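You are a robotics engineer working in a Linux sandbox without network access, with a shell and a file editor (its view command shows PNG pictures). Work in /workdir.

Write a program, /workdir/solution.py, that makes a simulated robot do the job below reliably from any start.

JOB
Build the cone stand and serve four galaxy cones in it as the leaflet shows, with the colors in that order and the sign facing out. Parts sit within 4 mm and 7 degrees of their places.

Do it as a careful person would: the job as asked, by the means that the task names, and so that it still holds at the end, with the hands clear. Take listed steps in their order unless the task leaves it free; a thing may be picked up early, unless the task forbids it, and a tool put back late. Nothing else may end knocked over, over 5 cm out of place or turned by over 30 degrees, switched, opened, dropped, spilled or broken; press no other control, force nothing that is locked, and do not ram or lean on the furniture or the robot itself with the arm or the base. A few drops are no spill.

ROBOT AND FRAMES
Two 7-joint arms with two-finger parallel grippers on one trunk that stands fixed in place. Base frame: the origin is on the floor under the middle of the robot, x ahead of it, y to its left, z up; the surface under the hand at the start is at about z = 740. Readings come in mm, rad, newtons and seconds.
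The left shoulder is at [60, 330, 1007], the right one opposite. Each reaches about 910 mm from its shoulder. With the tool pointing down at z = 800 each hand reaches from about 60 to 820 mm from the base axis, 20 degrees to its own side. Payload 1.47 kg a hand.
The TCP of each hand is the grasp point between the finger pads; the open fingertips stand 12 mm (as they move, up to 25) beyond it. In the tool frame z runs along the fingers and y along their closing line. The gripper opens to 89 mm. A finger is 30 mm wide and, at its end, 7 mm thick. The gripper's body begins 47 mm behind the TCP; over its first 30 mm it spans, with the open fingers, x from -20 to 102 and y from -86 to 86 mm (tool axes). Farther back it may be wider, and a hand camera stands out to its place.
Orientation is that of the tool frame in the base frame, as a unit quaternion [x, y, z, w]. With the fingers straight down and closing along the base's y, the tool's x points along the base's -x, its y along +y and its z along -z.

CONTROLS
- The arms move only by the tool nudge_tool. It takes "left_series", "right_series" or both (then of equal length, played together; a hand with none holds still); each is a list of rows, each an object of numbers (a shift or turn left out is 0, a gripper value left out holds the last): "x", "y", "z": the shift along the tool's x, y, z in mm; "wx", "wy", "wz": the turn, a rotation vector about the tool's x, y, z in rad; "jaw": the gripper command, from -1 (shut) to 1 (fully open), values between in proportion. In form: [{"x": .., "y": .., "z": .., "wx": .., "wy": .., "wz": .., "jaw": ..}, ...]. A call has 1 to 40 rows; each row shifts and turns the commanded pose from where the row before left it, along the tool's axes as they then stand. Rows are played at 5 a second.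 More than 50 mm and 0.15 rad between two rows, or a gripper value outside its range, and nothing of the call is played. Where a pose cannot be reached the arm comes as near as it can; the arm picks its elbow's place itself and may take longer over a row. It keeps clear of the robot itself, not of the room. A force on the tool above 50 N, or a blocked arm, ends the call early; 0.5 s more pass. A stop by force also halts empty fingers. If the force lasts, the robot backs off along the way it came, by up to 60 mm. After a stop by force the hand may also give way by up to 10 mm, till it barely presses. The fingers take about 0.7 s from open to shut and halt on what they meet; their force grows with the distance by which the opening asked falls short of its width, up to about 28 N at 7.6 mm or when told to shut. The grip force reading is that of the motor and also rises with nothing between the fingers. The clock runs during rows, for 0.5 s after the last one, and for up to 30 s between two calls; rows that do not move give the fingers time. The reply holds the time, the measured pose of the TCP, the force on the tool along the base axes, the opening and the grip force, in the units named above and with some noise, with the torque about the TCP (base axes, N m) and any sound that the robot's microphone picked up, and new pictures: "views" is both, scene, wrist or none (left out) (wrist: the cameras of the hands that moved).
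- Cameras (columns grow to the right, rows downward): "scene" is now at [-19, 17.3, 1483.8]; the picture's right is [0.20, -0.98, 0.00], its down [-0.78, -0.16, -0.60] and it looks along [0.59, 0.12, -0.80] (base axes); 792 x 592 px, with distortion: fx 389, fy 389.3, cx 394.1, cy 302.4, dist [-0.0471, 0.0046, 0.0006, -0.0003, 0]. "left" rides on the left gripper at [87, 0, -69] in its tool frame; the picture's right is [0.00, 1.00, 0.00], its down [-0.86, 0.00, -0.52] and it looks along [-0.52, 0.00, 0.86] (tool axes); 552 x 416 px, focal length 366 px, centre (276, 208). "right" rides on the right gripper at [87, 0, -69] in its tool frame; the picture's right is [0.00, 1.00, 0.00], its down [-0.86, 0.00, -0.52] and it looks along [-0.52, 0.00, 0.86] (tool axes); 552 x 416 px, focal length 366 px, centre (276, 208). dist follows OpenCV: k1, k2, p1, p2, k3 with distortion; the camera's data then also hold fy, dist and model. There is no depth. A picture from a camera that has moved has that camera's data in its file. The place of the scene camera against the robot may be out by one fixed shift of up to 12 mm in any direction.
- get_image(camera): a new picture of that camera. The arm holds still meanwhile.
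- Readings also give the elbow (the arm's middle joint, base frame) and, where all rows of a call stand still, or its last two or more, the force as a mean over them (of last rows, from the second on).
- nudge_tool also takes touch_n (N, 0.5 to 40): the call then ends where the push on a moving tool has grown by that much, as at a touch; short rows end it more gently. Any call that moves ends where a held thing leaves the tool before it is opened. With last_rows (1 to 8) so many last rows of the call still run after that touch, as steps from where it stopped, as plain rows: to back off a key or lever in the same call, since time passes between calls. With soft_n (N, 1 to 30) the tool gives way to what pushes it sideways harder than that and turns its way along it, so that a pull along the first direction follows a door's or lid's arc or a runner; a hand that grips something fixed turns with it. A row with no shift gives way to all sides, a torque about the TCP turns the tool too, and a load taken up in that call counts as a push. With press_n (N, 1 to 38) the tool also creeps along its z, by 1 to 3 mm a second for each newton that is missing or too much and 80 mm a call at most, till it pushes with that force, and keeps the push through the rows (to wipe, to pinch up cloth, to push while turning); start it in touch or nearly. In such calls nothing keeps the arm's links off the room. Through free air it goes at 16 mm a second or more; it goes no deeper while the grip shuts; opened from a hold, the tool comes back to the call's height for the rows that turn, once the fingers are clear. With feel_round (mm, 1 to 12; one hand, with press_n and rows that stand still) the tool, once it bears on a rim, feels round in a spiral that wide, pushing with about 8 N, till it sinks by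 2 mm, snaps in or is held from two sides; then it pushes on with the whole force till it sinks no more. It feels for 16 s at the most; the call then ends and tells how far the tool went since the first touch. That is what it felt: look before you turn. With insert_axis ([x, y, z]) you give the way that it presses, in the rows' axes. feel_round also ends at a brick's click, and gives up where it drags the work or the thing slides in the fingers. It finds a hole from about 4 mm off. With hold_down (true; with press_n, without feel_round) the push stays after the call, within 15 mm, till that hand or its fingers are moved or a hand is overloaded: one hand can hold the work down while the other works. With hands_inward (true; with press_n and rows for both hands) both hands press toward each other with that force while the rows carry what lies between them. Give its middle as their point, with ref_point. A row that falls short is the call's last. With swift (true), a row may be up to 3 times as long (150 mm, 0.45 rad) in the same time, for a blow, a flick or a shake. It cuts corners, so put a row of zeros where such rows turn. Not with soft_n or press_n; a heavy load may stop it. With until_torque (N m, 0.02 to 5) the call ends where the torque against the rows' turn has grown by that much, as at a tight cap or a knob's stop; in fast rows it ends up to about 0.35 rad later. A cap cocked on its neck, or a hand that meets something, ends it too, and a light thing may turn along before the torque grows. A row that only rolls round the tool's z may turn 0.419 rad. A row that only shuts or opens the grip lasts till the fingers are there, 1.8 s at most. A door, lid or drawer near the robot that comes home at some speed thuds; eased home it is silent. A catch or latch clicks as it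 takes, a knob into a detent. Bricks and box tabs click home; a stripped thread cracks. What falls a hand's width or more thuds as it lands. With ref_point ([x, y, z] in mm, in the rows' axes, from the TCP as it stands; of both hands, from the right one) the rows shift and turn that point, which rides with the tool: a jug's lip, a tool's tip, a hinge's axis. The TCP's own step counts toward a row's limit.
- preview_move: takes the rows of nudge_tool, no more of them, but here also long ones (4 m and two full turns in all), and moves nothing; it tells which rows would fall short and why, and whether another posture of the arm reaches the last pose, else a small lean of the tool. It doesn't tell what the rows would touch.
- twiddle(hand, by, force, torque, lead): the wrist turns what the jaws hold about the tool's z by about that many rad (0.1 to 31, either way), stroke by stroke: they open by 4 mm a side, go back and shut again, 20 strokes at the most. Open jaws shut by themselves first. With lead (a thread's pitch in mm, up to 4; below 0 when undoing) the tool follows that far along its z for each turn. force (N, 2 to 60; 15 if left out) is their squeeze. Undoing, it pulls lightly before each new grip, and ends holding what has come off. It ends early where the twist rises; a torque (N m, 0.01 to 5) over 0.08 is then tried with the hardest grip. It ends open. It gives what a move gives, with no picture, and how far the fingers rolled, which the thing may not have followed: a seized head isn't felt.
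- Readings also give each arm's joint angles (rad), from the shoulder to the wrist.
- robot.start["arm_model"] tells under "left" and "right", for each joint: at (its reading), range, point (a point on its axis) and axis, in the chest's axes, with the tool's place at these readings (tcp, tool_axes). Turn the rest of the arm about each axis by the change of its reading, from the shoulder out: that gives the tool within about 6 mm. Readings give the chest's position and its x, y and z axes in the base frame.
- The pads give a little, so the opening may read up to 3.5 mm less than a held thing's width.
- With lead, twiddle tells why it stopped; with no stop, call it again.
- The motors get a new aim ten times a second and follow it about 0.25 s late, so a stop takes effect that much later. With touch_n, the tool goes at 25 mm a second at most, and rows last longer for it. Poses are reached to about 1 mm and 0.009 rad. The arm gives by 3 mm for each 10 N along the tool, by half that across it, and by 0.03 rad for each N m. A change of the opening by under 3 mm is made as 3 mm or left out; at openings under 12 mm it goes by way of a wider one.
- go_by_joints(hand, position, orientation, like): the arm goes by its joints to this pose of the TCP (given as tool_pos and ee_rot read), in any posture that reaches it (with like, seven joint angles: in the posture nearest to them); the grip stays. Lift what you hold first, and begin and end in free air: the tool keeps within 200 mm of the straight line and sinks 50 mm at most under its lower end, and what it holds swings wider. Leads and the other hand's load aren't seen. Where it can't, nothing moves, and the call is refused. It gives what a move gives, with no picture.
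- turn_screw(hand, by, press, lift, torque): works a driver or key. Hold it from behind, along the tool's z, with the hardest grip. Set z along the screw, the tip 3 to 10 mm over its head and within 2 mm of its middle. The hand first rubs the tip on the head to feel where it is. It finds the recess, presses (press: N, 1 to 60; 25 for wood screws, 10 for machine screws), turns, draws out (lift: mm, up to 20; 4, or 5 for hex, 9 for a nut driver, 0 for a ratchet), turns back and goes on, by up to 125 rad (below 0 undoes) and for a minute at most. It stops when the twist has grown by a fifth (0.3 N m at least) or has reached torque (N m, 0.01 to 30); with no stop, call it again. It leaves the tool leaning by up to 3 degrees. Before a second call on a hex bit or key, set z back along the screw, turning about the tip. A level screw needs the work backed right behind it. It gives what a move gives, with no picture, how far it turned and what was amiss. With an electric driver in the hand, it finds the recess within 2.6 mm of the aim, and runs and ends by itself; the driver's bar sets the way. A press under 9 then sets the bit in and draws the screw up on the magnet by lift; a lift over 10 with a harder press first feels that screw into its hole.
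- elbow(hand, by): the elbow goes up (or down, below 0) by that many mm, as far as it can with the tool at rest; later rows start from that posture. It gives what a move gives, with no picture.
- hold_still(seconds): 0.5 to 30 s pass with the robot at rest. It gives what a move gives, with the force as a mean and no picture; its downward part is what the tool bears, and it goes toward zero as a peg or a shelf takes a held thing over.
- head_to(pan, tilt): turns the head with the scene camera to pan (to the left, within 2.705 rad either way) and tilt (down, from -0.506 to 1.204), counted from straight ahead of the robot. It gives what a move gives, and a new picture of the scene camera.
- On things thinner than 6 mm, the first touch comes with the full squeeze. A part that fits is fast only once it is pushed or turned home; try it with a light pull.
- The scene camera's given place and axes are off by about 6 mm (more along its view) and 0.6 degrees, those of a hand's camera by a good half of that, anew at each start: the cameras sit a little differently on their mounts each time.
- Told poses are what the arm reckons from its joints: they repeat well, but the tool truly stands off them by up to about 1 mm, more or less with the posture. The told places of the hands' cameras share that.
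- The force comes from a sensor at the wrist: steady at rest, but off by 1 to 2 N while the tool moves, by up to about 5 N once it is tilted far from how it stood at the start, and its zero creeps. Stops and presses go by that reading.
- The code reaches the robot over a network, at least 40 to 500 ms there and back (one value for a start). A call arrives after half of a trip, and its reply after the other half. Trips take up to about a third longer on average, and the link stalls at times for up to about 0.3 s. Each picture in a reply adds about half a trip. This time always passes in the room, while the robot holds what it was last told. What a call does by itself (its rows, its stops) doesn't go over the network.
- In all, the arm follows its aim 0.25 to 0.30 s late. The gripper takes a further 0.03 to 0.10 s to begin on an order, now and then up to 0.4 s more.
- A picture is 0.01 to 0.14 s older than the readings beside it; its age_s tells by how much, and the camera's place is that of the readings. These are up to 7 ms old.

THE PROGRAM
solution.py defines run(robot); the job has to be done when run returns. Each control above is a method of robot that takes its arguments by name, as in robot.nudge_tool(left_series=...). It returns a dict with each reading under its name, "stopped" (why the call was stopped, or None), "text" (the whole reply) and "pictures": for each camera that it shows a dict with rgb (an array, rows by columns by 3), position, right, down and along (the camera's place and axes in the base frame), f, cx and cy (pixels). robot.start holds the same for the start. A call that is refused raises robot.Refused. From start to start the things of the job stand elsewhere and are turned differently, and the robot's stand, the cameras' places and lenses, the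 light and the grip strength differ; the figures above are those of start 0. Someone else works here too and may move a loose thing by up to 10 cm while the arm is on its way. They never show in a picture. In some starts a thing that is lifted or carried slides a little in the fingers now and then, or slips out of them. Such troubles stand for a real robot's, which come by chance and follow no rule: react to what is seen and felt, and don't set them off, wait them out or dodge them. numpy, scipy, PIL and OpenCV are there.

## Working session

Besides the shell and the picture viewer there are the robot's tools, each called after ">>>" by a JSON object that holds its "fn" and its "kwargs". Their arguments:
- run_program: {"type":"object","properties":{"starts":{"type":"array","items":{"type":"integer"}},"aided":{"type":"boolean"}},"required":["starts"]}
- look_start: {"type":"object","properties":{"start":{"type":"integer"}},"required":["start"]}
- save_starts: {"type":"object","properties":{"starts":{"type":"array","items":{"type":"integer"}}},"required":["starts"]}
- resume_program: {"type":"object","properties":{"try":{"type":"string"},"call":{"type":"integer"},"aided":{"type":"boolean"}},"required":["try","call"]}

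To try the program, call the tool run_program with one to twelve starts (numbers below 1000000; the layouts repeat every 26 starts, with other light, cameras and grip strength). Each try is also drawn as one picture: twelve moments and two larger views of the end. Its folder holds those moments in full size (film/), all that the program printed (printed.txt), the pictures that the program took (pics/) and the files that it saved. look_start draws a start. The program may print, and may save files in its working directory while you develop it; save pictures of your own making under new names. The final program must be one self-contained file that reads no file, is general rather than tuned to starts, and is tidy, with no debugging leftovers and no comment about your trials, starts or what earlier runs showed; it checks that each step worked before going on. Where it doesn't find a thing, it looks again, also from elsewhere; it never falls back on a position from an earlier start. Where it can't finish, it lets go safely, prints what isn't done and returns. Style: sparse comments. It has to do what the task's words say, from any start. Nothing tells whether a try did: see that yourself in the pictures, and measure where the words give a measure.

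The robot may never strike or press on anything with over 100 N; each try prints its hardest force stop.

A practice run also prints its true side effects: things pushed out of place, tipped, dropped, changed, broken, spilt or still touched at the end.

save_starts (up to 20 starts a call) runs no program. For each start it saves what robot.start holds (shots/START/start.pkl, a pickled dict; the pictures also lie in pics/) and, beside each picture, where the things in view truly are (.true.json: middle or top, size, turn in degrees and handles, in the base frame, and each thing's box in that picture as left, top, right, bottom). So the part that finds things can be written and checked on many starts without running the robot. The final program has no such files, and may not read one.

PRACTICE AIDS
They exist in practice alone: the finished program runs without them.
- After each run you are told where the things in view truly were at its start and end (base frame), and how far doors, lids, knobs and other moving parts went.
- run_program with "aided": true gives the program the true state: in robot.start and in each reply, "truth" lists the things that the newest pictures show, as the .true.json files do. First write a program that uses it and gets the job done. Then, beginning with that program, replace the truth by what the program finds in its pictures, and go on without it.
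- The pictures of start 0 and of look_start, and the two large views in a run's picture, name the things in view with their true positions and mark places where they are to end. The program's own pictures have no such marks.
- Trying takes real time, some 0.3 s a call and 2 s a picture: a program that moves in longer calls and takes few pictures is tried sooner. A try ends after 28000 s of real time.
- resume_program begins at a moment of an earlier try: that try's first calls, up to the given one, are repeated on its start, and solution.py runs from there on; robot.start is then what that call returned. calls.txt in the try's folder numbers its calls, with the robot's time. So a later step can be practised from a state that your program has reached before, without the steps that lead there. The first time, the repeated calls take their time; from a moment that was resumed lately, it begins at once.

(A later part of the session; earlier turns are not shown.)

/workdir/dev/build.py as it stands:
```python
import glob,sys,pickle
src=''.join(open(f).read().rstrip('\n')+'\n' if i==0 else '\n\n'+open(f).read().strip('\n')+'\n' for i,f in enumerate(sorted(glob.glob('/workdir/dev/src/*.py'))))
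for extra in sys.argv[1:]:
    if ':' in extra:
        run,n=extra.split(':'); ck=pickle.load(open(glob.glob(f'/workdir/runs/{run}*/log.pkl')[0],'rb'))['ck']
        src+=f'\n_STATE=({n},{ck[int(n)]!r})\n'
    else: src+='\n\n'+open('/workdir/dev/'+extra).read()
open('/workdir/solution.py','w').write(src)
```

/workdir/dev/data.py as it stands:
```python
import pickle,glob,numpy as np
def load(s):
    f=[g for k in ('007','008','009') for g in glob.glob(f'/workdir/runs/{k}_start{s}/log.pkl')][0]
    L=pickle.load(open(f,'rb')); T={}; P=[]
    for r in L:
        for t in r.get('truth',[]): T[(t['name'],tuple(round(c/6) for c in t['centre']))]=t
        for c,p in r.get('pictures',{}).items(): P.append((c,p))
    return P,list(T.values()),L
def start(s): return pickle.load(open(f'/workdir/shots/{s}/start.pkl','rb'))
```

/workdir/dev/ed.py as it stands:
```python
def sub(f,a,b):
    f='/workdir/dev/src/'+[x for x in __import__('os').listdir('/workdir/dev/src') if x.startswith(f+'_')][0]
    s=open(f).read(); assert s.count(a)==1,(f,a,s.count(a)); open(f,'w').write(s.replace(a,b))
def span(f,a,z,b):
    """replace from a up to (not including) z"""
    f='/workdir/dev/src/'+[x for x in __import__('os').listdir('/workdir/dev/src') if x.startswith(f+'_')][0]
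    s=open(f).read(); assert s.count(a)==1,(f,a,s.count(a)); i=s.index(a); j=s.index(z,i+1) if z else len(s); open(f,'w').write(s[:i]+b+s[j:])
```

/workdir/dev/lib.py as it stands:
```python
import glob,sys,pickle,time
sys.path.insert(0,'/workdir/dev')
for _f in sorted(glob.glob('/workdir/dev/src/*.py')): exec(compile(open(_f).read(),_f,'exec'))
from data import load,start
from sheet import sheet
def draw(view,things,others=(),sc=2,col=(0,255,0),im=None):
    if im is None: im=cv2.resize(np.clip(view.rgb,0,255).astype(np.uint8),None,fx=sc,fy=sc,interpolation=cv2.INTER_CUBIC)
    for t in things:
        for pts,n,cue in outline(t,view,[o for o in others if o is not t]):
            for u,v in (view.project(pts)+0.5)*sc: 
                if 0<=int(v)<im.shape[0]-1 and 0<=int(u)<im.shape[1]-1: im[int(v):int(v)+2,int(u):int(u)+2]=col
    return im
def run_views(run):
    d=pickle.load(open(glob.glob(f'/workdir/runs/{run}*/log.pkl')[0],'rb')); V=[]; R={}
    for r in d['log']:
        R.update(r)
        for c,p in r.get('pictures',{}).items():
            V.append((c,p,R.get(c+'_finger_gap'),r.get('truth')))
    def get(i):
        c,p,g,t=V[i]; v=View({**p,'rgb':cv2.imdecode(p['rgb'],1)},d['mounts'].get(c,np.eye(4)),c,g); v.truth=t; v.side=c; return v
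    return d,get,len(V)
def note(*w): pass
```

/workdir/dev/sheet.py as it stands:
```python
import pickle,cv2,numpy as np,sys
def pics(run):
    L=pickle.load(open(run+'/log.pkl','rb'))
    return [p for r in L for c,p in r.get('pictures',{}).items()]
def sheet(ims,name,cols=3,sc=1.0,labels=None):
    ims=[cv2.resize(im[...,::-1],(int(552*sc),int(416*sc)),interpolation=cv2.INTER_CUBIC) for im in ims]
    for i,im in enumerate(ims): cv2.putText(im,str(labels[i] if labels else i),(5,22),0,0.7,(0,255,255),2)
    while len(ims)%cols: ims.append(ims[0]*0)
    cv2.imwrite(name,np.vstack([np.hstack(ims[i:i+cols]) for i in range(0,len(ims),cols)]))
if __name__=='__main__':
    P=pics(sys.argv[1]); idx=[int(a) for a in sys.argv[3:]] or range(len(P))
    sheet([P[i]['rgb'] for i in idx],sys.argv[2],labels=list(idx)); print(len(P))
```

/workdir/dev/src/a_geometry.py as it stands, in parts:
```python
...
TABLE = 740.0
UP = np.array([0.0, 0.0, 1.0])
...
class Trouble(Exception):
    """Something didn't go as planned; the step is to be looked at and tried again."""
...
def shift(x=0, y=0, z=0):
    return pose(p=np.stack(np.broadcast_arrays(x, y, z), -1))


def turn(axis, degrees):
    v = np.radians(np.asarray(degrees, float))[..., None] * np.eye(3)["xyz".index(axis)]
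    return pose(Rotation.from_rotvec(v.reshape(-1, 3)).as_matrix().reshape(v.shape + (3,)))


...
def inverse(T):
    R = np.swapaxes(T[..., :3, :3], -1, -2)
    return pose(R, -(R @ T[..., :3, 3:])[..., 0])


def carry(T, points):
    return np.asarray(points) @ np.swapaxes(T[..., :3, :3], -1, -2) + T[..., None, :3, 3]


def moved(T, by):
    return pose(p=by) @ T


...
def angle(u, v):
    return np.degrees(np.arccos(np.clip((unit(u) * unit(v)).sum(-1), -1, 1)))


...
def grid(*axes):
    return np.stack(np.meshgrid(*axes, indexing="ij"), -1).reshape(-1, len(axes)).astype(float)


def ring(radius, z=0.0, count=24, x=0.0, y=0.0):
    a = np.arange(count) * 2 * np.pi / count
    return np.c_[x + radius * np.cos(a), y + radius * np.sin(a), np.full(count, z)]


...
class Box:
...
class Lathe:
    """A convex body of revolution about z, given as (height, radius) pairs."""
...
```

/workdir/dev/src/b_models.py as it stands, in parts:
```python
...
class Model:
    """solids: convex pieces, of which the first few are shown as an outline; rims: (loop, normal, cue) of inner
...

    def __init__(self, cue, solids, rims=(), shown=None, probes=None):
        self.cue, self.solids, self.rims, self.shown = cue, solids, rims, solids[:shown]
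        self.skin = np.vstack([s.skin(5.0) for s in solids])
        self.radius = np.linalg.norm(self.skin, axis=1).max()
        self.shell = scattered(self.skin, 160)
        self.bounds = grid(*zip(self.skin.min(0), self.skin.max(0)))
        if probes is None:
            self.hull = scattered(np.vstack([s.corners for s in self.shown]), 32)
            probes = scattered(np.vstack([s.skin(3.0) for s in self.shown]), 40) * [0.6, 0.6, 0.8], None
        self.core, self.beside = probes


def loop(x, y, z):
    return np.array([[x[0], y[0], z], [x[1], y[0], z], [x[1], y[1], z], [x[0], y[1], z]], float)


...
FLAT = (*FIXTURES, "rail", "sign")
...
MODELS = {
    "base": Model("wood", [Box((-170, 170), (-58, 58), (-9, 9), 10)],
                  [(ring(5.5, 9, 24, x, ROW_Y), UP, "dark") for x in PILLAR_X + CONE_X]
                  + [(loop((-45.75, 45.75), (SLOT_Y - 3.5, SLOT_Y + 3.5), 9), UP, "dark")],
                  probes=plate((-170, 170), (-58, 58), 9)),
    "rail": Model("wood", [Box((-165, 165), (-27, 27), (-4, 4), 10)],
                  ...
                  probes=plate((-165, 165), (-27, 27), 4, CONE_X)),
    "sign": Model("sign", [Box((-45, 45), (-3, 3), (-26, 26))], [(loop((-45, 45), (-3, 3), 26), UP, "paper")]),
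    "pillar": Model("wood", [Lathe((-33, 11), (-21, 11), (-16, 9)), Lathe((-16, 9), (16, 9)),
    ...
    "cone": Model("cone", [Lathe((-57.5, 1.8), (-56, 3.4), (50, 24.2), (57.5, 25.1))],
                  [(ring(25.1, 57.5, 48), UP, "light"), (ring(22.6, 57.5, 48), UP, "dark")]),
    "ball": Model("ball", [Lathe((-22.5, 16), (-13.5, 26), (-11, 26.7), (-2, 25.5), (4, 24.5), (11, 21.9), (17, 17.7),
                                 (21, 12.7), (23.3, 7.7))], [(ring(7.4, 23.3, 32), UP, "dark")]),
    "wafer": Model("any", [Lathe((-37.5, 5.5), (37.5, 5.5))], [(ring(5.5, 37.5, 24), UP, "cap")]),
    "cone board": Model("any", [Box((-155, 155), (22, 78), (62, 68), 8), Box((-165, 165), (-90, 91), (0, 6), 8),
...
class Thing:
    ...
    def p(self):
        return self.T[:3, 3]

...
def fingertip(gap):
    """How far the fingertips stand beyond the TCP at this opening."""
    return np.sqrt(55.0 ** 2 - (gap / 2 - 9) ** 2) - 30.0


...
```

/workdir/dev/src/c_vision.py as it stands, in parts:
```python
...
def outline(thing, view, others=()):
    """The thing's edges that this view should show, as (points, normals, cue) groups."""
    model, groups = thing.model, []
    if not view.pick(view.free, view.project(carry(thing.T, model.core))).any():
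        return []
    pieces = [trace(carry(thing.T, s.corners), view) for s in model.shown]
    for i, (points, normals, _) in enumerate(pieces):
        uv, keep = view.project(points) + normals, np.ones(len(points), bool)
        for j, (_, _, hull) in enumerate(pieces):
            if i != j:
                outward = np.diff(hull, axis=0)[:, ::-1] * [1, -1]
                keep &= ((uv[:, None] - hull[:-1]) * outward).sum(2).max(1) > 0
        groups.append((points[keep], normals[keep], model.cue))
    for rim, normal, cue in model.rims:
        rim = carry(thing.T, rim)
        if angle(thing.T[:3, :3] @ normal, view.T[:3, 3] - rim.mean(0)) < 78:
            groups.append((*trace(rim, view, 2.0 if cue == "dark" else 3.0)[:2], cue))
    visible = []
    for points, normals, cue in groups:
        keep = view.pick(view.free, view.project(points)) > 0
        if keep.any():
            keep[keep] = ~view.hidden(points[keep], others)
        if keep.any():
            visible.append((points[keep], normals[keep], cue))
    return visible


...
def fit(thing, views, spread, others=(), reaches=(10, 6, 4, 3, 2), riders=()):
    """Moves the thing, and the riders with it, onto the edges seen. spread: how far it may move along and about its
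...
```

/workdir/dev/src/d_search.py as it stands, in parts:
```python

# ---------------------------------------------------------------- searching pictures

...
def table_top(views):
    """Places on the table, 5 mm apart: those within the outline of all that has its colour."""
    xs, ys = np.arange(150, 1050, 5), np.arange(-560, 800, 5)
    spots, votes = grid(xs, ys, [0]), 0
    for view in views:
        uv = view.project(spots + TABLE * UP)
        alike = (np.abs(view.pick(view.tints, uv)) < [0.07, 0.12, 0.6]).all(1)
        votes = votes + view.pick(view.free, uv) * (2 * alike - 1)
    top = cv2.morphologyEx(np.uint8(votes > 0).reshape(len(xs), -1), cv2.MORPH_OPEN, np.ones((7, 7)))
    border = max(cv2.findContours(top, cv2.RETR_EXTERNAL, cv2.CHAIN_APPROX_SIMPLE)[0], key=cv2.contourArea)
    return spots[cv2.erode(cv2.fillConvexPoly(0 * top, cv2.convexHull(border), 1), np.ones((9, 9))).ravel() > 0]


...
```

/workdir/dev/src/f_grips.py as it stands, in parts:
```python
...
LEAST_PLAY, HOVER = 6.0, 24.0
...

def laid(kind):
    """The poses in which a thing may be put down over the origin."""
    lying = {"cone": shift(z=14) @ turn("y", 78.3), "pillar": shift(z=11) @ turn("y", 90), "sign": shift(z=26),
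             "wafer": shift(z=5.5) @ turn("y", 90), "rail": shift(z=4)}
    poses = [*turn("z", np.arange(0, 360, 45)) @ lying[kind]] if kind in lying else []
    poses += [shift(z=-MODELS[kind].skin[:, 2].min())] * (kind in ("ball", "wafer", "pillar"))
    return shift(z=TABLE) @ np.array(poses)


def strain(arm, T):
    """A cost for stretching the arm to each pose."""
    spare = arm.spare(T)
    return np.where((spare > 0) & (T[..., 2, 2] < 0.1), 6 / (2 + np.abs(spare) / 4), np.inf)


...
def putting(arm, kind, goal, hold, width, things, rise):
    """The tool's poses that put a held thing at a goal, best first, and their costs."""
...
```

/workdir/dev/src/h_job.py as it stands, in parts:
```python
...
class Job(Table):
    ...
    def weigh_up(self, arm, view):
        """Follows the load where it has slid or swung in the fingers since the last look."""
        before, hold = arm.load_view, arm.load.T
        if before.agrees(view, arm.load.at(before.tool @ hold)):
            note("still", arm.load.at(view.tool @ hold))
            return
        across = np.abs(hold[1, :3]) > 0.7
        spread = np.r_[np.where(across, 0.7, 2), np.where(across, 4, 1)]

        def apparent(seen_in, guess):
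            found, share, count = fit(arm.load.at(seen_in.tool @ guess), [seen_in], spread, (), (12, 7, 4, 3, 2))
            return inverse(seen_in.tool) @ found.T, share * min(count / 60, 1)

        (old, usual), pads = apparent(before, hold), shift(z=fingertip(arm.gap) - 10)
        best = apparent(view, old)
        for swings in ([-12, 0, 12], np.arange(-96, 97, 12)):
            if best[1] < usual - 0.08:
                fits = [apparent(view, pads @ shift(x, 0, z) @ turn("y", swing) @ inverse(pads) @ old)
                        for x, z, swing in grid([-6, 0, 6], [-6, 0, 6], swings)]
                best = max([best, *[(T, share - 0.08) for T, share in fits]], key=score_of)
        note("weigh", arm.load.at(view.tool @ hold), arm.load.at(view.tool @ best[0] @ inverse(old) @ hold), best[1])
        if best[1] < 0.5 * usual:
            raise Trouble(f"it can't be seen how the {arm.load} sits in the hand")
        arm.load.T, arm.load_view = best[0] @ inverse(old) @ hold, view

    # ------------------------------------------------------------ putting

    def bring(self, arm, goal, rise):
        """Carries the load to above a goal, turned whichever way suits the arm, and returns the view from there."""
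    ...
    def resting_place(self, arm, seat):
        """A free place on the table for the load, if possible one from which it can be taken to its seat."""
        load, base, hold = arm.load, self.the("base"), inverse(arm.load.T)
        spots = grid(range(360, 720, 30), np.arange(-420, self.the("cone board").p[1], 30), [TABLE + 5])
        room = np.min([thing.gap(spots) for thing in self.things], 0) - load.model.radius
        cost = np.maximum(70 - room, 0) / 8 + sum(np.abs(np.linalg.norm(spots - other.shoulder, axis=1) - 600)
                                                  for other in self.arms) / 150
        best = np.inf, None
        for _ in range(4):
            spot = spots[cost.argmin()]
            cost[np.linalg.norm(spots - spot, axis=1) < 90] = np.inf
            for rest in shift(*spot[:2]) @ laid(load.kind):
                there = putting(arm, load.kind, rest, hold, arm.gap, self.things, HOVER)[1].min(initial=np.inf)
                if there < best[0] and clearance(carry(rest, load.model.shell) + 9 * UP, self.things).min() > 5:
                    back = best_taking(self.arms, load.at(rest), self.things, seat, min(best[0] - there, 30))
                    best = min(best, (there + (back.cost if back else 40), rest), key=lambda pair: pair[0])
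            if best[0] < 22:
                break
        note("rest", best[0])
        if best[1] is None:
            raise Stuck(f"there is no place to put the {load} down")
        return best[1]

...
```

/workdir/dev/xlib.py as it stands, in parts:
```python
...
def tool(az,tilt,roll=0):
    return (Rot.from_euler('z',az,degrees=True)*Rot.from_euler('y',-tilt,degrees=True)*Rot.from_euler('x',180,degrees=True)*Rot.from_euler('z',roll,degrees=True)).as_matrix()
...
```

View /tmp/a.png

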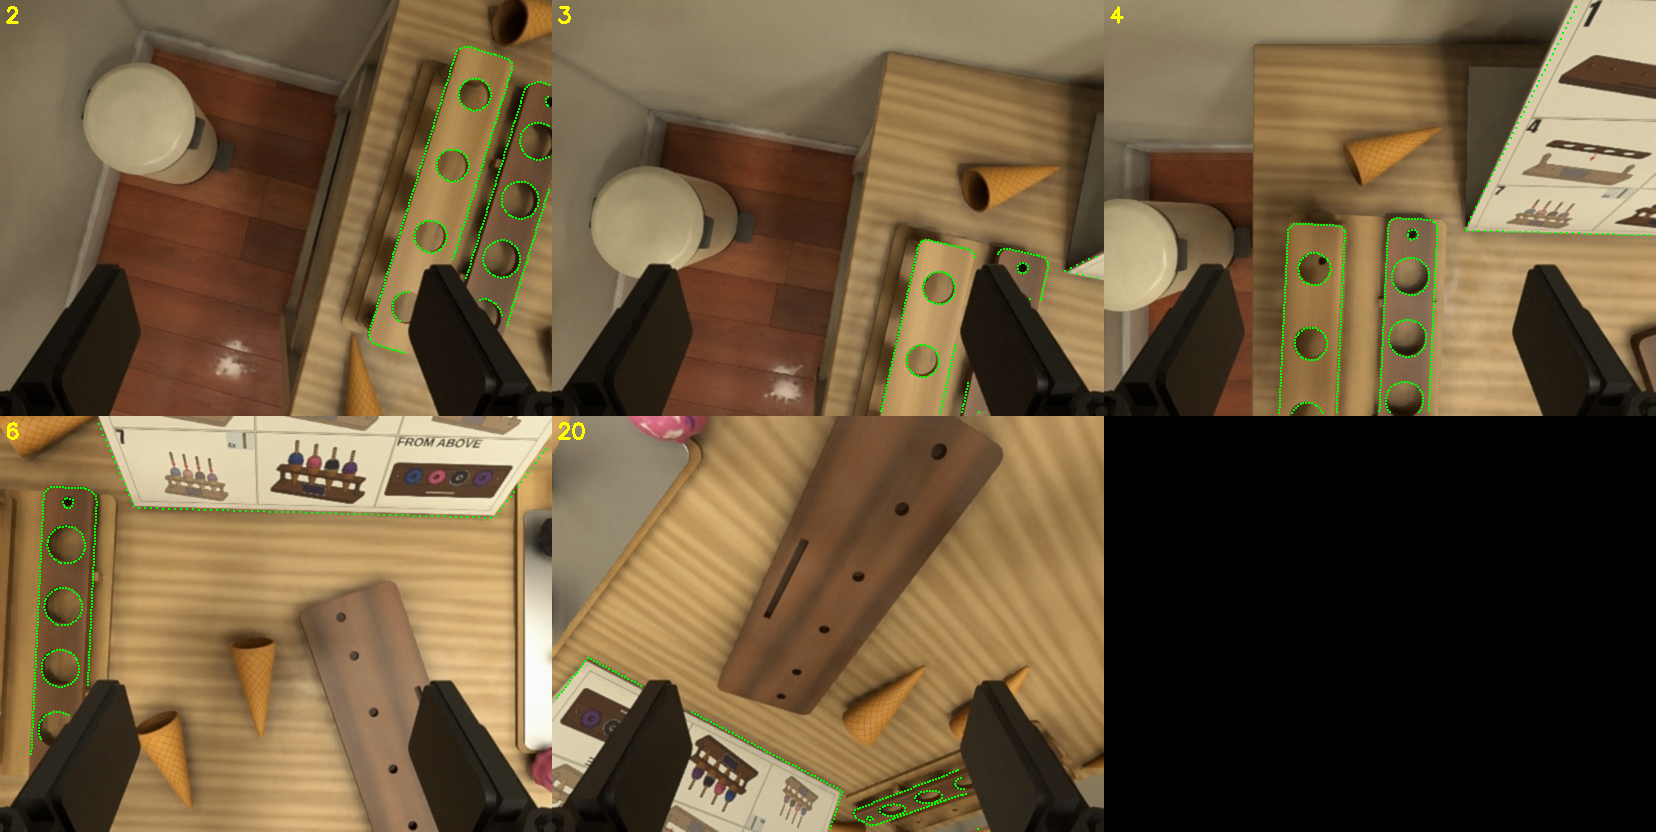

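```bash
cd /workdir/dev; python3 - <<'EOF'
from ed import *
span('d','    border = max(cv2.findContours','\n\n\n','''    areas = cv2.findContours(top, cv2.RETR_EXTERNAL, cv2.CHAIN_APPROX_SIMPLE)[0]
    j, i, width, depth = cv2.boundingRect(max(areas, key=cv2.contourArea))
    return grid(xs[i + 4:i + depth - 4], ys[j + 4:j + width - 4], [0])''')
sub('d','those within the outline of all that has its colour','those within the bounds of what has its colour')
span('h','        for swings in (','        note("weigh"','''        for swings, bar in (([-12, 0, 12], 0.93), (np.arange(-96, 97, 12), 0.55)):
            if best[1] < bar * usual:
                fits = [apparent(view, pads @ shift(x, 0, z) @ turn("y", swing) @ inverse(pads) @ old)
                        for x, z, swing in grid([-6, 0, 6], [-6, 0, 6], swings)]
                best = max([best, *[(T, 0.92 * share) for T, share in fits]], key=score_of)
''')
sub('b','''Model("sign", [Box((-45, 45), (-3, 3), (-26, 26))], [(loop((-45, 45), (-3, 3), 26), UP, "paper")]),''','''Model("sign", [Box((-45, 45), (-3, 3), (-26, 26))], [(loop((-45, 45), (-3, 3), 26), UP, "any")], edge="any"),''')
sub('b','''Model("any", [Lathe((-37.5, 5.5), (37.5, 5.5))], [(ring(5.5, 37.5, 24), UP, "cap")]),''','''Model("any", [Lathe((-37.5, 5.5), (37.5, 5.5))], [(ring(5.5, 37.5, 24), UP, "cap")]),''')
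sub('b','''shown=None, probes=None):
        self.cue, self.solids, self.rims, self.shown = cue, solids, rims, solids[:shown]''','''shown=None, probes=None, edge=None):
        self.cue, self.edge, self.solids, self.rims, self.shown = cue, edge or cue, solids, rims, solids[:shown]''')
sub('c','groups.append((points[keep], normals[keep], model.cue))','groups.append((points[keep], normals[keep], model.edge))')
EOF
export OMP_NUM_THREADS=1 OPENBLAS_NUM_THREADS=1; cat > t_weigh.py <<'EOF'
"""t_weigh.py RUN i j : track from picture i to j"""
from lib import *
import types
d,get,n=run_views(sys.argv[1])
def note(*w):
    print(w[0],w[1], *(['d',(w[2].p-w[1].p).round(1),round(angle(w[1].axis,w[2].axis),1),round(w[3],2),w[2].p.round(1),'tilt',round(angle(w[2].axis,UP))] if w[0]=='weigh' else []))
import lib; lib.note=note
for a in sys.argv[2:]:
    i,j=map(int,a.split(',')); e=[e for e in d['ev'] if e[0]=='weigh' and e[1]==i][0]; v0,v1=get(i),get(j)
    arm=types.SimpleNamespace(load=Thing(e[2],inverse(v0.tool)@e[4]),load_view=v0,gap=v1.gap); t0=time.time()
    try: Job.weigh_up(None,arm,v1)
    except Trouble as t: print(t)
    print('   %.1fs'%(time.time()-t0),[ (x['centre'],x['tilt']) for x in v1.truth or [] if np.linalg.norm(x['centre']-v1.tool[:3,3])<80])
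EOF
python3 t_weigh.py 024_start1 25,26; python3 t_weigh.py 023_start1 65,66;  python3 t_weigh.py 023_start7 60,61; python3 build.py h.py
```

```text
weigh sign d [0.2 0.  0.4] 0.6 0.88 [548.2  29.9 809.8] tilt 1
   0.9s [([547.0, 31.0, 809.0], 1)]
weigh cone d [  2.1 -43.8  14.4] 49.0 0.43 [583.2  44.1 931.1] tilt 49
   6.4s [([579.0, 37.0, 932.0], 52)]
weigh cone d [-0.2  0.2 -0. ] 0.1 0.69 [481.6  73.6 914.8] tilt 0
   0.1s [([482.0, 74.0, 915.0], 1)]
```

```bash
cd /workdir/dev; export OMP_NUM_THREADS=1 OPENBLAS_NUM_THREADS=1; cat > t_x.py <<'EOF'
from lib import *
d,get,n=run_views('023_start1'); v=get(66); e=[e for e in d['ev'] if e[0]=='weigh' and e[1]==65][0]; old=inverse(get(65).tool)@e[4]
pads=shift(z=fingertip(47)-10); across=np.abs(old[1,:3])>.7; spread=np.r_[np.where(across, 0.7, 2), np.where(across, 4, 1)]; R=[]
print(old.round(2),spread)
for x,z,s in grid([-6,0,6],[-6,0,6],np.arange(-96,97,12)):
    t,sh,c=fit(Thing('cone',v.tool@pads@shift(x,0,z)@turn('y',s)@inverse(pads)@old),[v],spread,(),(12,7,4,3,2)); R.append((sh,c,x,z,s,t))
R.sort(key=lambda r:-r[0]); ims=[]
for r in R[:8]: print(r[:5],r[5].p.round(1),angle(r[5].axis,UP).round())
sheet([draw(v,[r[5]]) for r in R[:2]],'/tmp/a.png',2,1.5)
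EOF
python3 t_x.py
```

```text
[[ 8.600e-01  0.000e+00 -5.000e-01  2.491e+01]
 [-0.000e+00 -1.000e+00 -1.000e-02  5.000e-02]
 [-5.000e-01  1.000e-02 -8.600e-01  6.063e+01]
 [ 0.000e+00  0.000e+00  0.000e+00  1.000e+00]] [2.  0.7 2.  1.  4.  1. ]
(np.float64(0.44972067039106145), 358, np.float64(0.0), np.float64(6.0), np.float64(-48.0)) [583.1  44.8 931.2] 49.0
(np.float64(0.44141689373297005), 367, np.float64(6.0), np.float64(6.0), np.float64(-60.0)) [583.   42.2 935.8] 57.0
(np.float64(0.41114058355437666), 377, np.float64(0.0), np.float64(6.0), np.float64(-72.0)) [583.2  35.3 950.4] 73.0
(np.float64(0.3967828418230563), 373, np.float64(0.0), np.float64(6.0), np.float64(-84.0)) [583.3  34.5 960.9] 84.0
(np.float64(0.39226519337016574), 362, np.float64(0.0), np.float64(6.0), np.float64(-96.0)) [583.5  32.5 973.2] 96.0
(np.float64(0.3917808219178082), 365, np.float64(6.0), np.float64(0.0), np.float64(-84.0)) [583.3  36.3 963.9] 87.0
(np.float64(0.38873994638069703), 373, np.float64(-6.0), np.float64(6.0), np.float64(-60.0)) [583.3  32.8 941.1] 62.0
(np.float64(0.36164383561643837), 365, np.float64(-6.0), np.float64(6.0), np.float64(-48.0)) [582.6  41.3 933.3] 50.0
```

View /tmp/a.png

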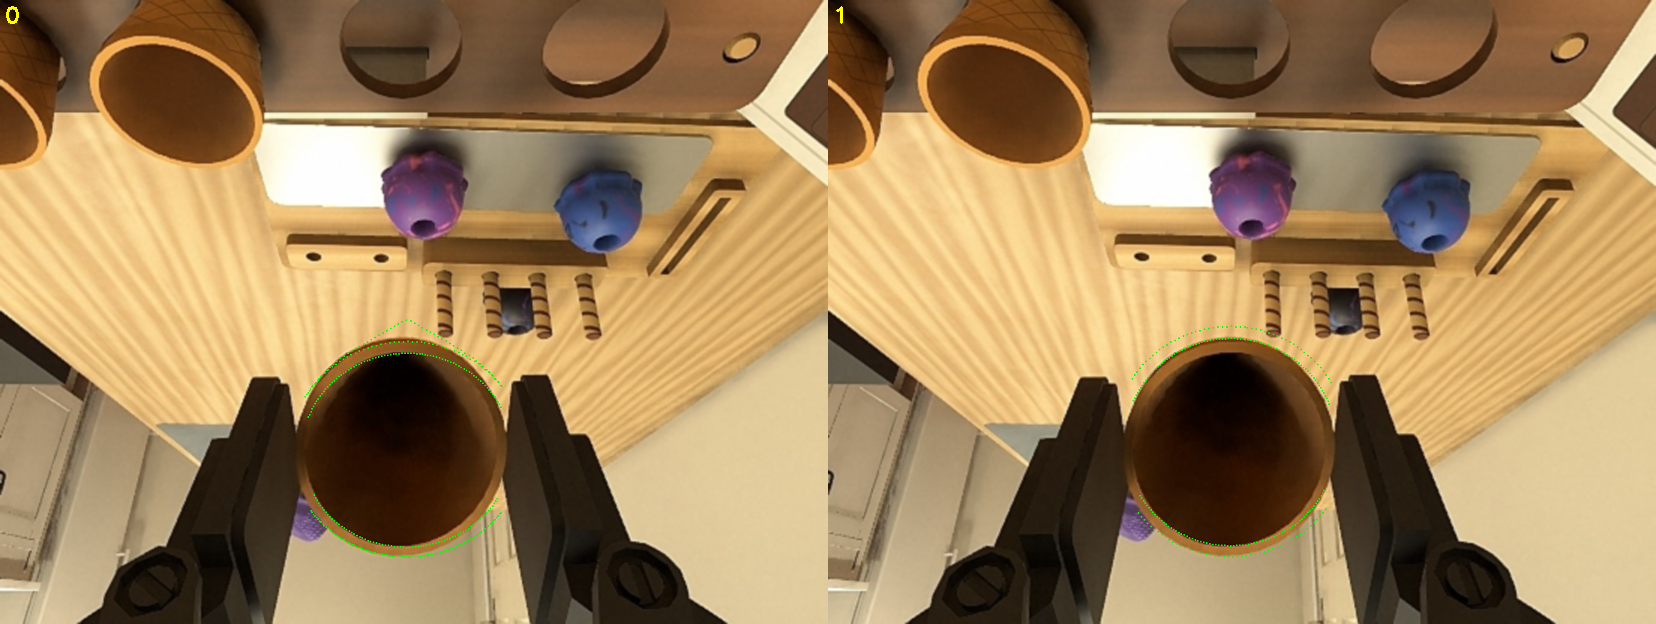

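```bash
cd /workdir/dev; python3 - <<'EOF'
from ed import *
span('h','        for swings, bar in (','        note("weigh"','''        for swings, bar in (([-12, 0, 12], 0.93), (np.arange(-96, 97, 12), 0.55), ([-8, 0, 8], 0.8)):
            if best[1] < bar * usual:
                start = old if len(swings) > 3 else best[0]
                fits = [apparent(view, pads @ shift(x, 0, z) @ turn("y", swing) @ inverse(pads) @ start)
                        for x, z, swing in grid([-7, 0, 7], [-7, 0, 7], swings)]
                best = max([best, *[(T, 0.92 * share) for T, share in fits]], key=score_of)
''')
sub('h','np.r_[np.where(across, 0.7, 2), np.where(across, 4, 1)]','np.r_[np.where(across, 0.7, 4), np.where(across, 5, 1)]')
sub('b','(ring(25.1, 57.5, 48), UP, "light")','(ring(25.1, 57.5, 48), UP, "any")')
EOF
export OMP_NUM_THREADS=1 OPENBLAS_NUM_THREADS=1; python3 t_weigh.py 024_start1 25,26; python3 t_weigh.py 023_start1 65,66;  python3 t_weigh.py 023_start7 60,61; python3 build.py h.py
```

```text
weigh sign d [0.3 0.  0.4] 0.6 0.88 [548.2  29.9 809.8] tilt 1
   0.9s [([547.0, 31.0, 809.0], 1)]
weigh cone d [  2.1 -61.5  21.5] 62.8 0.79 [583.1  26.4 938.2] tilt 62
   10.7s [([579.0, 37.0, 932.0], 52)]
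weigh cone d [-0.6  0.4  0.4] 0.7 0.73 [481.2  73.9 915.2] tilt 1
   0.2s [([482.0, 74.0, 915.0], 1)]
```

```bash
cd /workdir/dev; python3 - <<'EOF'
from ed import *
span('h','        if best[1] < 0.5 * usual:','    # -------','''        arm.load.T, arm.load_view = best[0] @ inverse(old) @ hold, view
        if best[1] < 0.5 * usual or angle(arm.load.axis, hold[:3, 2]) > 20:
            raise Trouble(f"the {arm.load} has swung in the hand")

''')
span('f','def laid(','def strain','''def laid(kind):
    """The poses in which a thing may be let go over the origin, with their costs. A cone tips over from its tip."""
    tilts = {"cone": [(78.3, 0), (62, 15), (45, 30)], "pillar": [(0, 0), (90, 0)], "wafer": [(90, 0), (0, 15)]}
    ways = [(turn("z", azimuth) @ turn("y", tilt), cost) for tilt, cost in tilts.get(kind, [(0, 0)])
            for azimuth in range(0, 360, 45 if tilt or kind in FLAT else 360)]
    return [(moved(T, UP * (TABLE - carry(T, MODELS[kind].skin)[:, 2].min())), cost) for T, cost in ways]


''')
sub('h','''            for rest in shift(*spot[:2]) @ laid(load.kind):
                there = putting(arm, load.kind, rest, hold, arm.gap, self.things, HOVER)[1].min(initial=np.inf)
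''','''            for T, there in laid(load.kind):
                rest = shift(*spot[:2]) @ T
                there += putting(arm, load.kind, rest, hold, arm.gap, self.things, HOVER)[1].min(initial=np.inf)
''')
EOF
python3 build.py h.py
```

```text
(no output)
```

>>> {"fn": "run_program", "kwargs": {"starts": [1,0], "aided": true}}

```text
start 1: the program ran to its end; ended at 1426 s after 882 calls; force stops 0; side effects: none; picture: runs/025_start1/film.png
truly, at the start (base frame, mm): cone stand base middle [545.0, 71.0, 749.0], turned 2.0 degrees; galaxy sign middle [797.0, -115.0, 772.0], turned -90.0 degrees; stand pillar middle [616.0, 189.0, 782.0], turned -87.0 degrees; stand pillar middle [350.0, -128.0, 782.0], turned -39.0 degrees; holed rail middle [623.0, 481.0, 764.0], turned -2.0 degrees; waffle cone middle [580.0, 335.0, 754.0], turned 179.0 degrees; blue ice cream ball middle [711.0, -70.0, 771.0], turned 153.0 degrees; wafer roll middle [616.0, -148.0, 783.0], turned -90.0 degrees; waffle cone middle [682.0, 232.0, 754.0], turned -4.0 degrees; pink ice cream ball middle [542.0, 245.0, 762.0], turned 168.0 degrees; wafer roll middle [652.0, -148.0, 783.0], turned -90.0 degrees; waffle cone middle [718.0, 342.0, 754.0], turned -157.0 degrees; black ice cream ball middle [682.0, -208.0, 762.0], turned -70.0 degrees; wafer roll middle [688.0, -148.0, 783.0], turned -90.0 degrees; waffle cone middle [885.0, 520.0, 754.0], turned 165.0 degrees; purple ice cream ball middle [596.0, -60.0, 771.0], turned 120.0 degrees
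truly, at the end (base frame, mm): cone stand base middle [545.0, 70.0, 749.0], turned 2.0 degrees; galaxy sign middle [547.0, 29.0, 774.0], turned 2.0 degrees; stand pillar middle [397.0, 79.0, 791.0], turned -17.0 degrees; holed rail middle [545.0, 84.0, 828.0], turned 2.0 degrees; waffle cone middle [443.0, 81.0, 806.0], turned -53.0 degrees; blue ice cream ball middle [441.0, 83.0, 877.0], turned 145.0 degrees; wafer roll middle [442.0, 84.0, 912.0], turned -67.0 degrees; waffle cone middle [510.0, 83.0, 806.0], turned -43.0 degrees; pink ice cream ball middle [508.0, 80.0, 877.0], turned 146.0 degrees; wafer roll middle [508.0, 78.0, 912.0], turned -68.0 degrees; waffle cone middle [579.0, 86.0, 805.0], turned -52.0 degrees; black ice cream ball middle [578.0, 87.0, 877.0], turned 2.0 degrees; wafer roll middle [576.0, 89.0, 912.0], turned -68.0 degrees; waffle cone middle [648.0, 87.0, 805.0], turned 146.0 degrees; purple ice cream ball middle [649.0, 87.0, 877.0], turned -143.0 degrees; wafer roll middle [649.0, 86.0, 912.0], turned -78.0 degrees
the sign doesn't go in
the pink ball is no longer where it was
The stand is built and the four cones are served.

start 0: the program ran to its end; ended at 1018 s after 664 calls; force stops 0; side effects: none; picture: runs/025_start0/film.png
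truly, at the start (base frame, mm): cone stand base middle [510.0, 30.0, 749.0], turned 19.0 degrees; galaxy sign middle [797.0, -215.0, 772.0], turned -90.0 degrees; stand pillar middle [591.0, -194.0, 791.0], turned 63.0 degrees; stand pillar middle [399.0, -235.0, 782.0], turned 17.0 degrees; holed rail middle [624.0, 402.0, 764.0], turned -3.0 degrees; waffle cone middle [474.0, 281.0, 754.0], turned -79.0 degrees; blue ice cream ball middle [505.0, -295.0, 766.0], turned -135.0 degrees; wafer roll middle [616.0, -248.0, 783.0], turned -90.0 degrees; waffle cone middle [408.0, 513.0, 754.0], turned 51.0 degrees; pink ice cream ball middle [469.0, -156.0, 765.0], turned 16.0 degrees; wafer roll middle [652.0, -248.0, 783.0], turned -90.0 degrees; waffle cone middle [871.0, 409.0, 754.0], turned -155.0 degrees; black ice cream ball middle [736.0, -160.0, 771.0], turned 50.0 degrees; wafer roll middle [688.0, -248.0, 783.0], turned -90.0 degrees; waffle cone middle [560.0, 187.0, 754.0], turned 95.0 degrees; purple ice cream ball middle [912.0, -196.0, 762.0], turned 155.0 degrees
truly, at the end (base frame, mm): cone stand base middle [510.0, 30.0, 749.0], turned 19.0 degrees; galaxy sign middle [523.0, -9.0, 774.0], turned 19.0 degrees; stand pillar middle [365.0, -5.0, 791.0], turned 42.0 degrees; holed rail middle [505.0, 43.0, 828.0], turned 19.0 degrees; waffle cone middle [473.0, 33.0, 805.0], turned -98.0 degrees; blue ice cream ball middle [408.0, 5.0, 877.0], turned 30.0 degrees; wafer roll middle [488.0, -133.0, 754.0], turned -57.0 degrees; waffle cone middle [408.0, 9.0, 806.0], turned -148.0 degrees; pink ice cream ball middle [473.0, 34.0, 877.0], turned -175.0 degrees; wafer roll middle [652.0, -248.0, 783.0], turned -90.0 degrees; waffle cone middle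 [601.0, 77.0, 805.0], turned -5.0 degrees; black ice cream ball middle [540.0, 53.0, 877.0], turned 55.0 degrees; wafer roll middle [688.0, -248.0, 783.0], turned -90.0 degrees; waffle cone middle [538.0, 54.0, 806.0], turned -22.0 degrees; purple ice cream ball middle [600.0, 77.0, 877.0], turned 179.0 degrees; wafer roll middle [724.0, -248.0, 783.0], turned -90.0 degrees
the sign is no longer in the right hand
the cone is no longer in the left hand
the wafer is no longer in the right hand
the wafer is no longer where it was
the wafer is no longer where it was
the wafer has to be taken another way
The job is not finished: no hand can get at the cone.
Not in place: cone 2, ball 1, wafer 1, wafer 2, wafer 3, wafer 4
```

```bash
cd /workdir/dev; python3 t_sum.py 025
```

```text
== 025_start0
 blpiblpu
73: sign(797,-214)>0 R5 g0.0 [p25 weigh sign d12.2/1.3° s0.84 e6.1/1°] [p26 still sign d0.0/0.0° s1.0 e6.0/2°] i16.6 i6.6 [p26 trouble the sign is no longer in the right hand]
107: [p28 seek sign@[522, -9, 774] 0.78 ]
114: pillar(398,-235)>0 R0 g0.1 i-0.8
149: pillar(591,-194)>1 R1 g0.1 i-0.7
183: rail(624,403)>0 L2 g0.0 [p46 weigh rail d0.0/0.3° s1.00 e2.1/0°] [p47 stand base d1.4/0.0° s0.36 e1.6/0°] i-0.6
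220: cone(409,515)>0 L3 g-1.8 [p52 trouble the cone is no longer in the left hand]
242: [p54 seek cone@[414, 506, 754] 0.88]
250: cone(414,506)>0 L3 g-2.6 [p59 stand base d3.1/0.0° s0.97 e2.1/0°] i-0.7
287: cone(474,282)>1 L3 g-2.6 [p66 weigh cone d0.1/0.3° s0.66 e2.2/0°] i0.2 [p68 renew cone d5.0/3.7° s0.91 e6.3/4°]
324: cone(560,187)>2 L4 g-2.2 i0.6
362: cone(871,409)>3 L8 g-1.8 [p80 weigh cone d0.5/1.6° s0.99 e1.9/1°] i0.5
399: pink ball(469,-157)>1 L8 g-0.1 i1.2
436: blue ball(505,-295)>0 R7 g0.3 [p93 weigh blue ball d1.2/1.6° s0.56 e2.5/1°] i2.7 [p96 renew blue ball d3.2/1.7° s0.76 e2.7/0°]
475: black ball(735,-159)>2 R8 g-0.5 i-0.1 [p103 renew black ball d4.5/1.5° s0.74 e1.3/0°]
510: purple ball(911,-196)>3 R14 g-0.1 i0.6
547: wafer(616,-248)>0 R0 g-0.5 [p114 trouble the wafer is no longer in the right hand]
568: [p116 check blue ball d3.6/2.4° s0.85 e1.1/1°] [p116 seek wafer@[488, -134, 749] 0.83]
575: wafer(488,-134)>0 R12 [p117 renew wafer d0.8/1.0° s0.06 e5.5/13°] [p117 trouble the wafer is no longer where it was]
582:
589: wafer(488,-133)>0 R15 [p120 renew wafer d0.5/1.2° s0.36 e4.7/13°] [p120 trouble the wafer is no longer where it was]
596:
603: blue ball(407,5)>0 R10 g0.3 i1.0 [p129 renew blue ball d5.2/0.4° s0.75 e1.5/1°]
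638: wafer(488,-133)>0 L18 [p130 renew wafer d2.7/4.1° s0.92 e3.1/8°] [p131 renew wafer d1.7/4.2° s0.94 e1.8/4°] [p131 trouble the wafer has to be taken another way]
652:
662:
cpu 164 995s
== 025_start1
 blpiblpu
76: sign(800,-116)>0 R6 g-0.1 [p25 weigh sign d9.0/2.6° s0.82 e8.3/1°] [p26 weigh sign d2.6/0.1° s0.92 e6.5/2°] i11.0 i10.6 i11.0 [p27 still sign d0.0/0.0° s1.0 e6.7/2°] i10.8 i10.9 i10.7 i10.6 i10.6 i10.8 i10.6 i10.7 i10.6 [p28 still sign d0.0/0.0° s1.0 e6.8/2°] i10.8 i10.5 i12.4 i10.3 i13.7 i10.7 i11.0 i10.3 [p28 trouble the sign doesn't go in]
186: [p28 rest 0.51] [p29 weigh sign d2.1/1.2° s0.87 e5.5/1°] [p31 renew sign d5.1/0.5° s0.99 e1.4/0°]
206: sign(574,-329)>0 R0 g-0.1 [p37 weigh sign d0.5/0.4° s0.98 e2.7/0°] [p38 weigh sign d0.8/0.2° s0.99 e1.5/0°] i-0.9
243: pillar(351,-129)>0 R0 g-0.2 i-0.6
280: pillar(617,190)>1 L1 g-0.2 i-0.3
318: rail(623,481)>0 L2 g-0.1 [p58 weigh rail d0.0/0.3° s1.00 e1.5/1°] [p59 stand base d0.3/0.0° s0.40 e2.0/0°] i-0.4
353: cone(581,336)>0 L3 g-3.1 [p65 still cone d0.0/0.0° s1.0 e3.6/0°] i1.0
390: cone(684,232)>1 L4 g-2.5 i-1.4
427: cone(718,343)>2 L4 g-2.5 i0.8
464: cone(886,521)>relay L19 g-2.5 [p86 rest 3.21]
505: cone(359,-118)>3 R3 g-2.5 [p94 weigh cone d1.1/1.2° s0.83 e1.6/1°] i-1.0
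544: pink ball(543,246)>1 L8 [p98 renew pink ball d0.9/0.1° s0.26] [p98 trouble the pink ball is no longer where it was]
557: [p100 check pink ball d0.5/3.8° s0.00] [p100 check sign d1.5/0.2° s0.25 e1.6/0°] [p100 seek sign@[548, 29, 775] 0.30 ] [p100 seek ball@[489, 205, 763] 0.99 ] [p102 seek sign@[548, 29, 774] 0.99 ]
571: pink ball(488,206)>1 R8 g0.3 i0.5 [p109 renew pink ball d4.0/0.9° s0.80 e1.6/1°]
608: purple ball(597,-59)>3 L8 [p111 renew purple ball d0.3/0.6° s0.81 e2.2/4°] g-0.6 i0.7
646: black ball(684,-210)>2 R9 g-0.6 i-0.9 [p123 renew black ball d3.2/1.1° s0.69 e0.5/1°]
681: blue ball(713,-69)>0 R9 g0.3 i0.0 [p130 renew blue ball d3.4/0.5° s0.75 e1.7/2°]
718: wafer(618,-148)>0 R0 g-1.6 i-0.4
755: wafer(654,-149)>1 R1 g-1.0 i-1.3
792: wafer(690,-149)>2 R1 g-1.3 i-1.4 [p151 renew wafer d0.9/2.1° s0.94 e3.0/0°]
829: wafer(727,-150)>3 R1 g-1.3 i1.2
866: [p162 check pink ball d4.8/3.6° s0.84 e1.4/1°] [p162 check wafer d3.2/0.1° s0.95 e0.6/0°] [p162 check wafer d3.8/1.3° s0.96 e2.0/0°]
cpu 161 1418s
```

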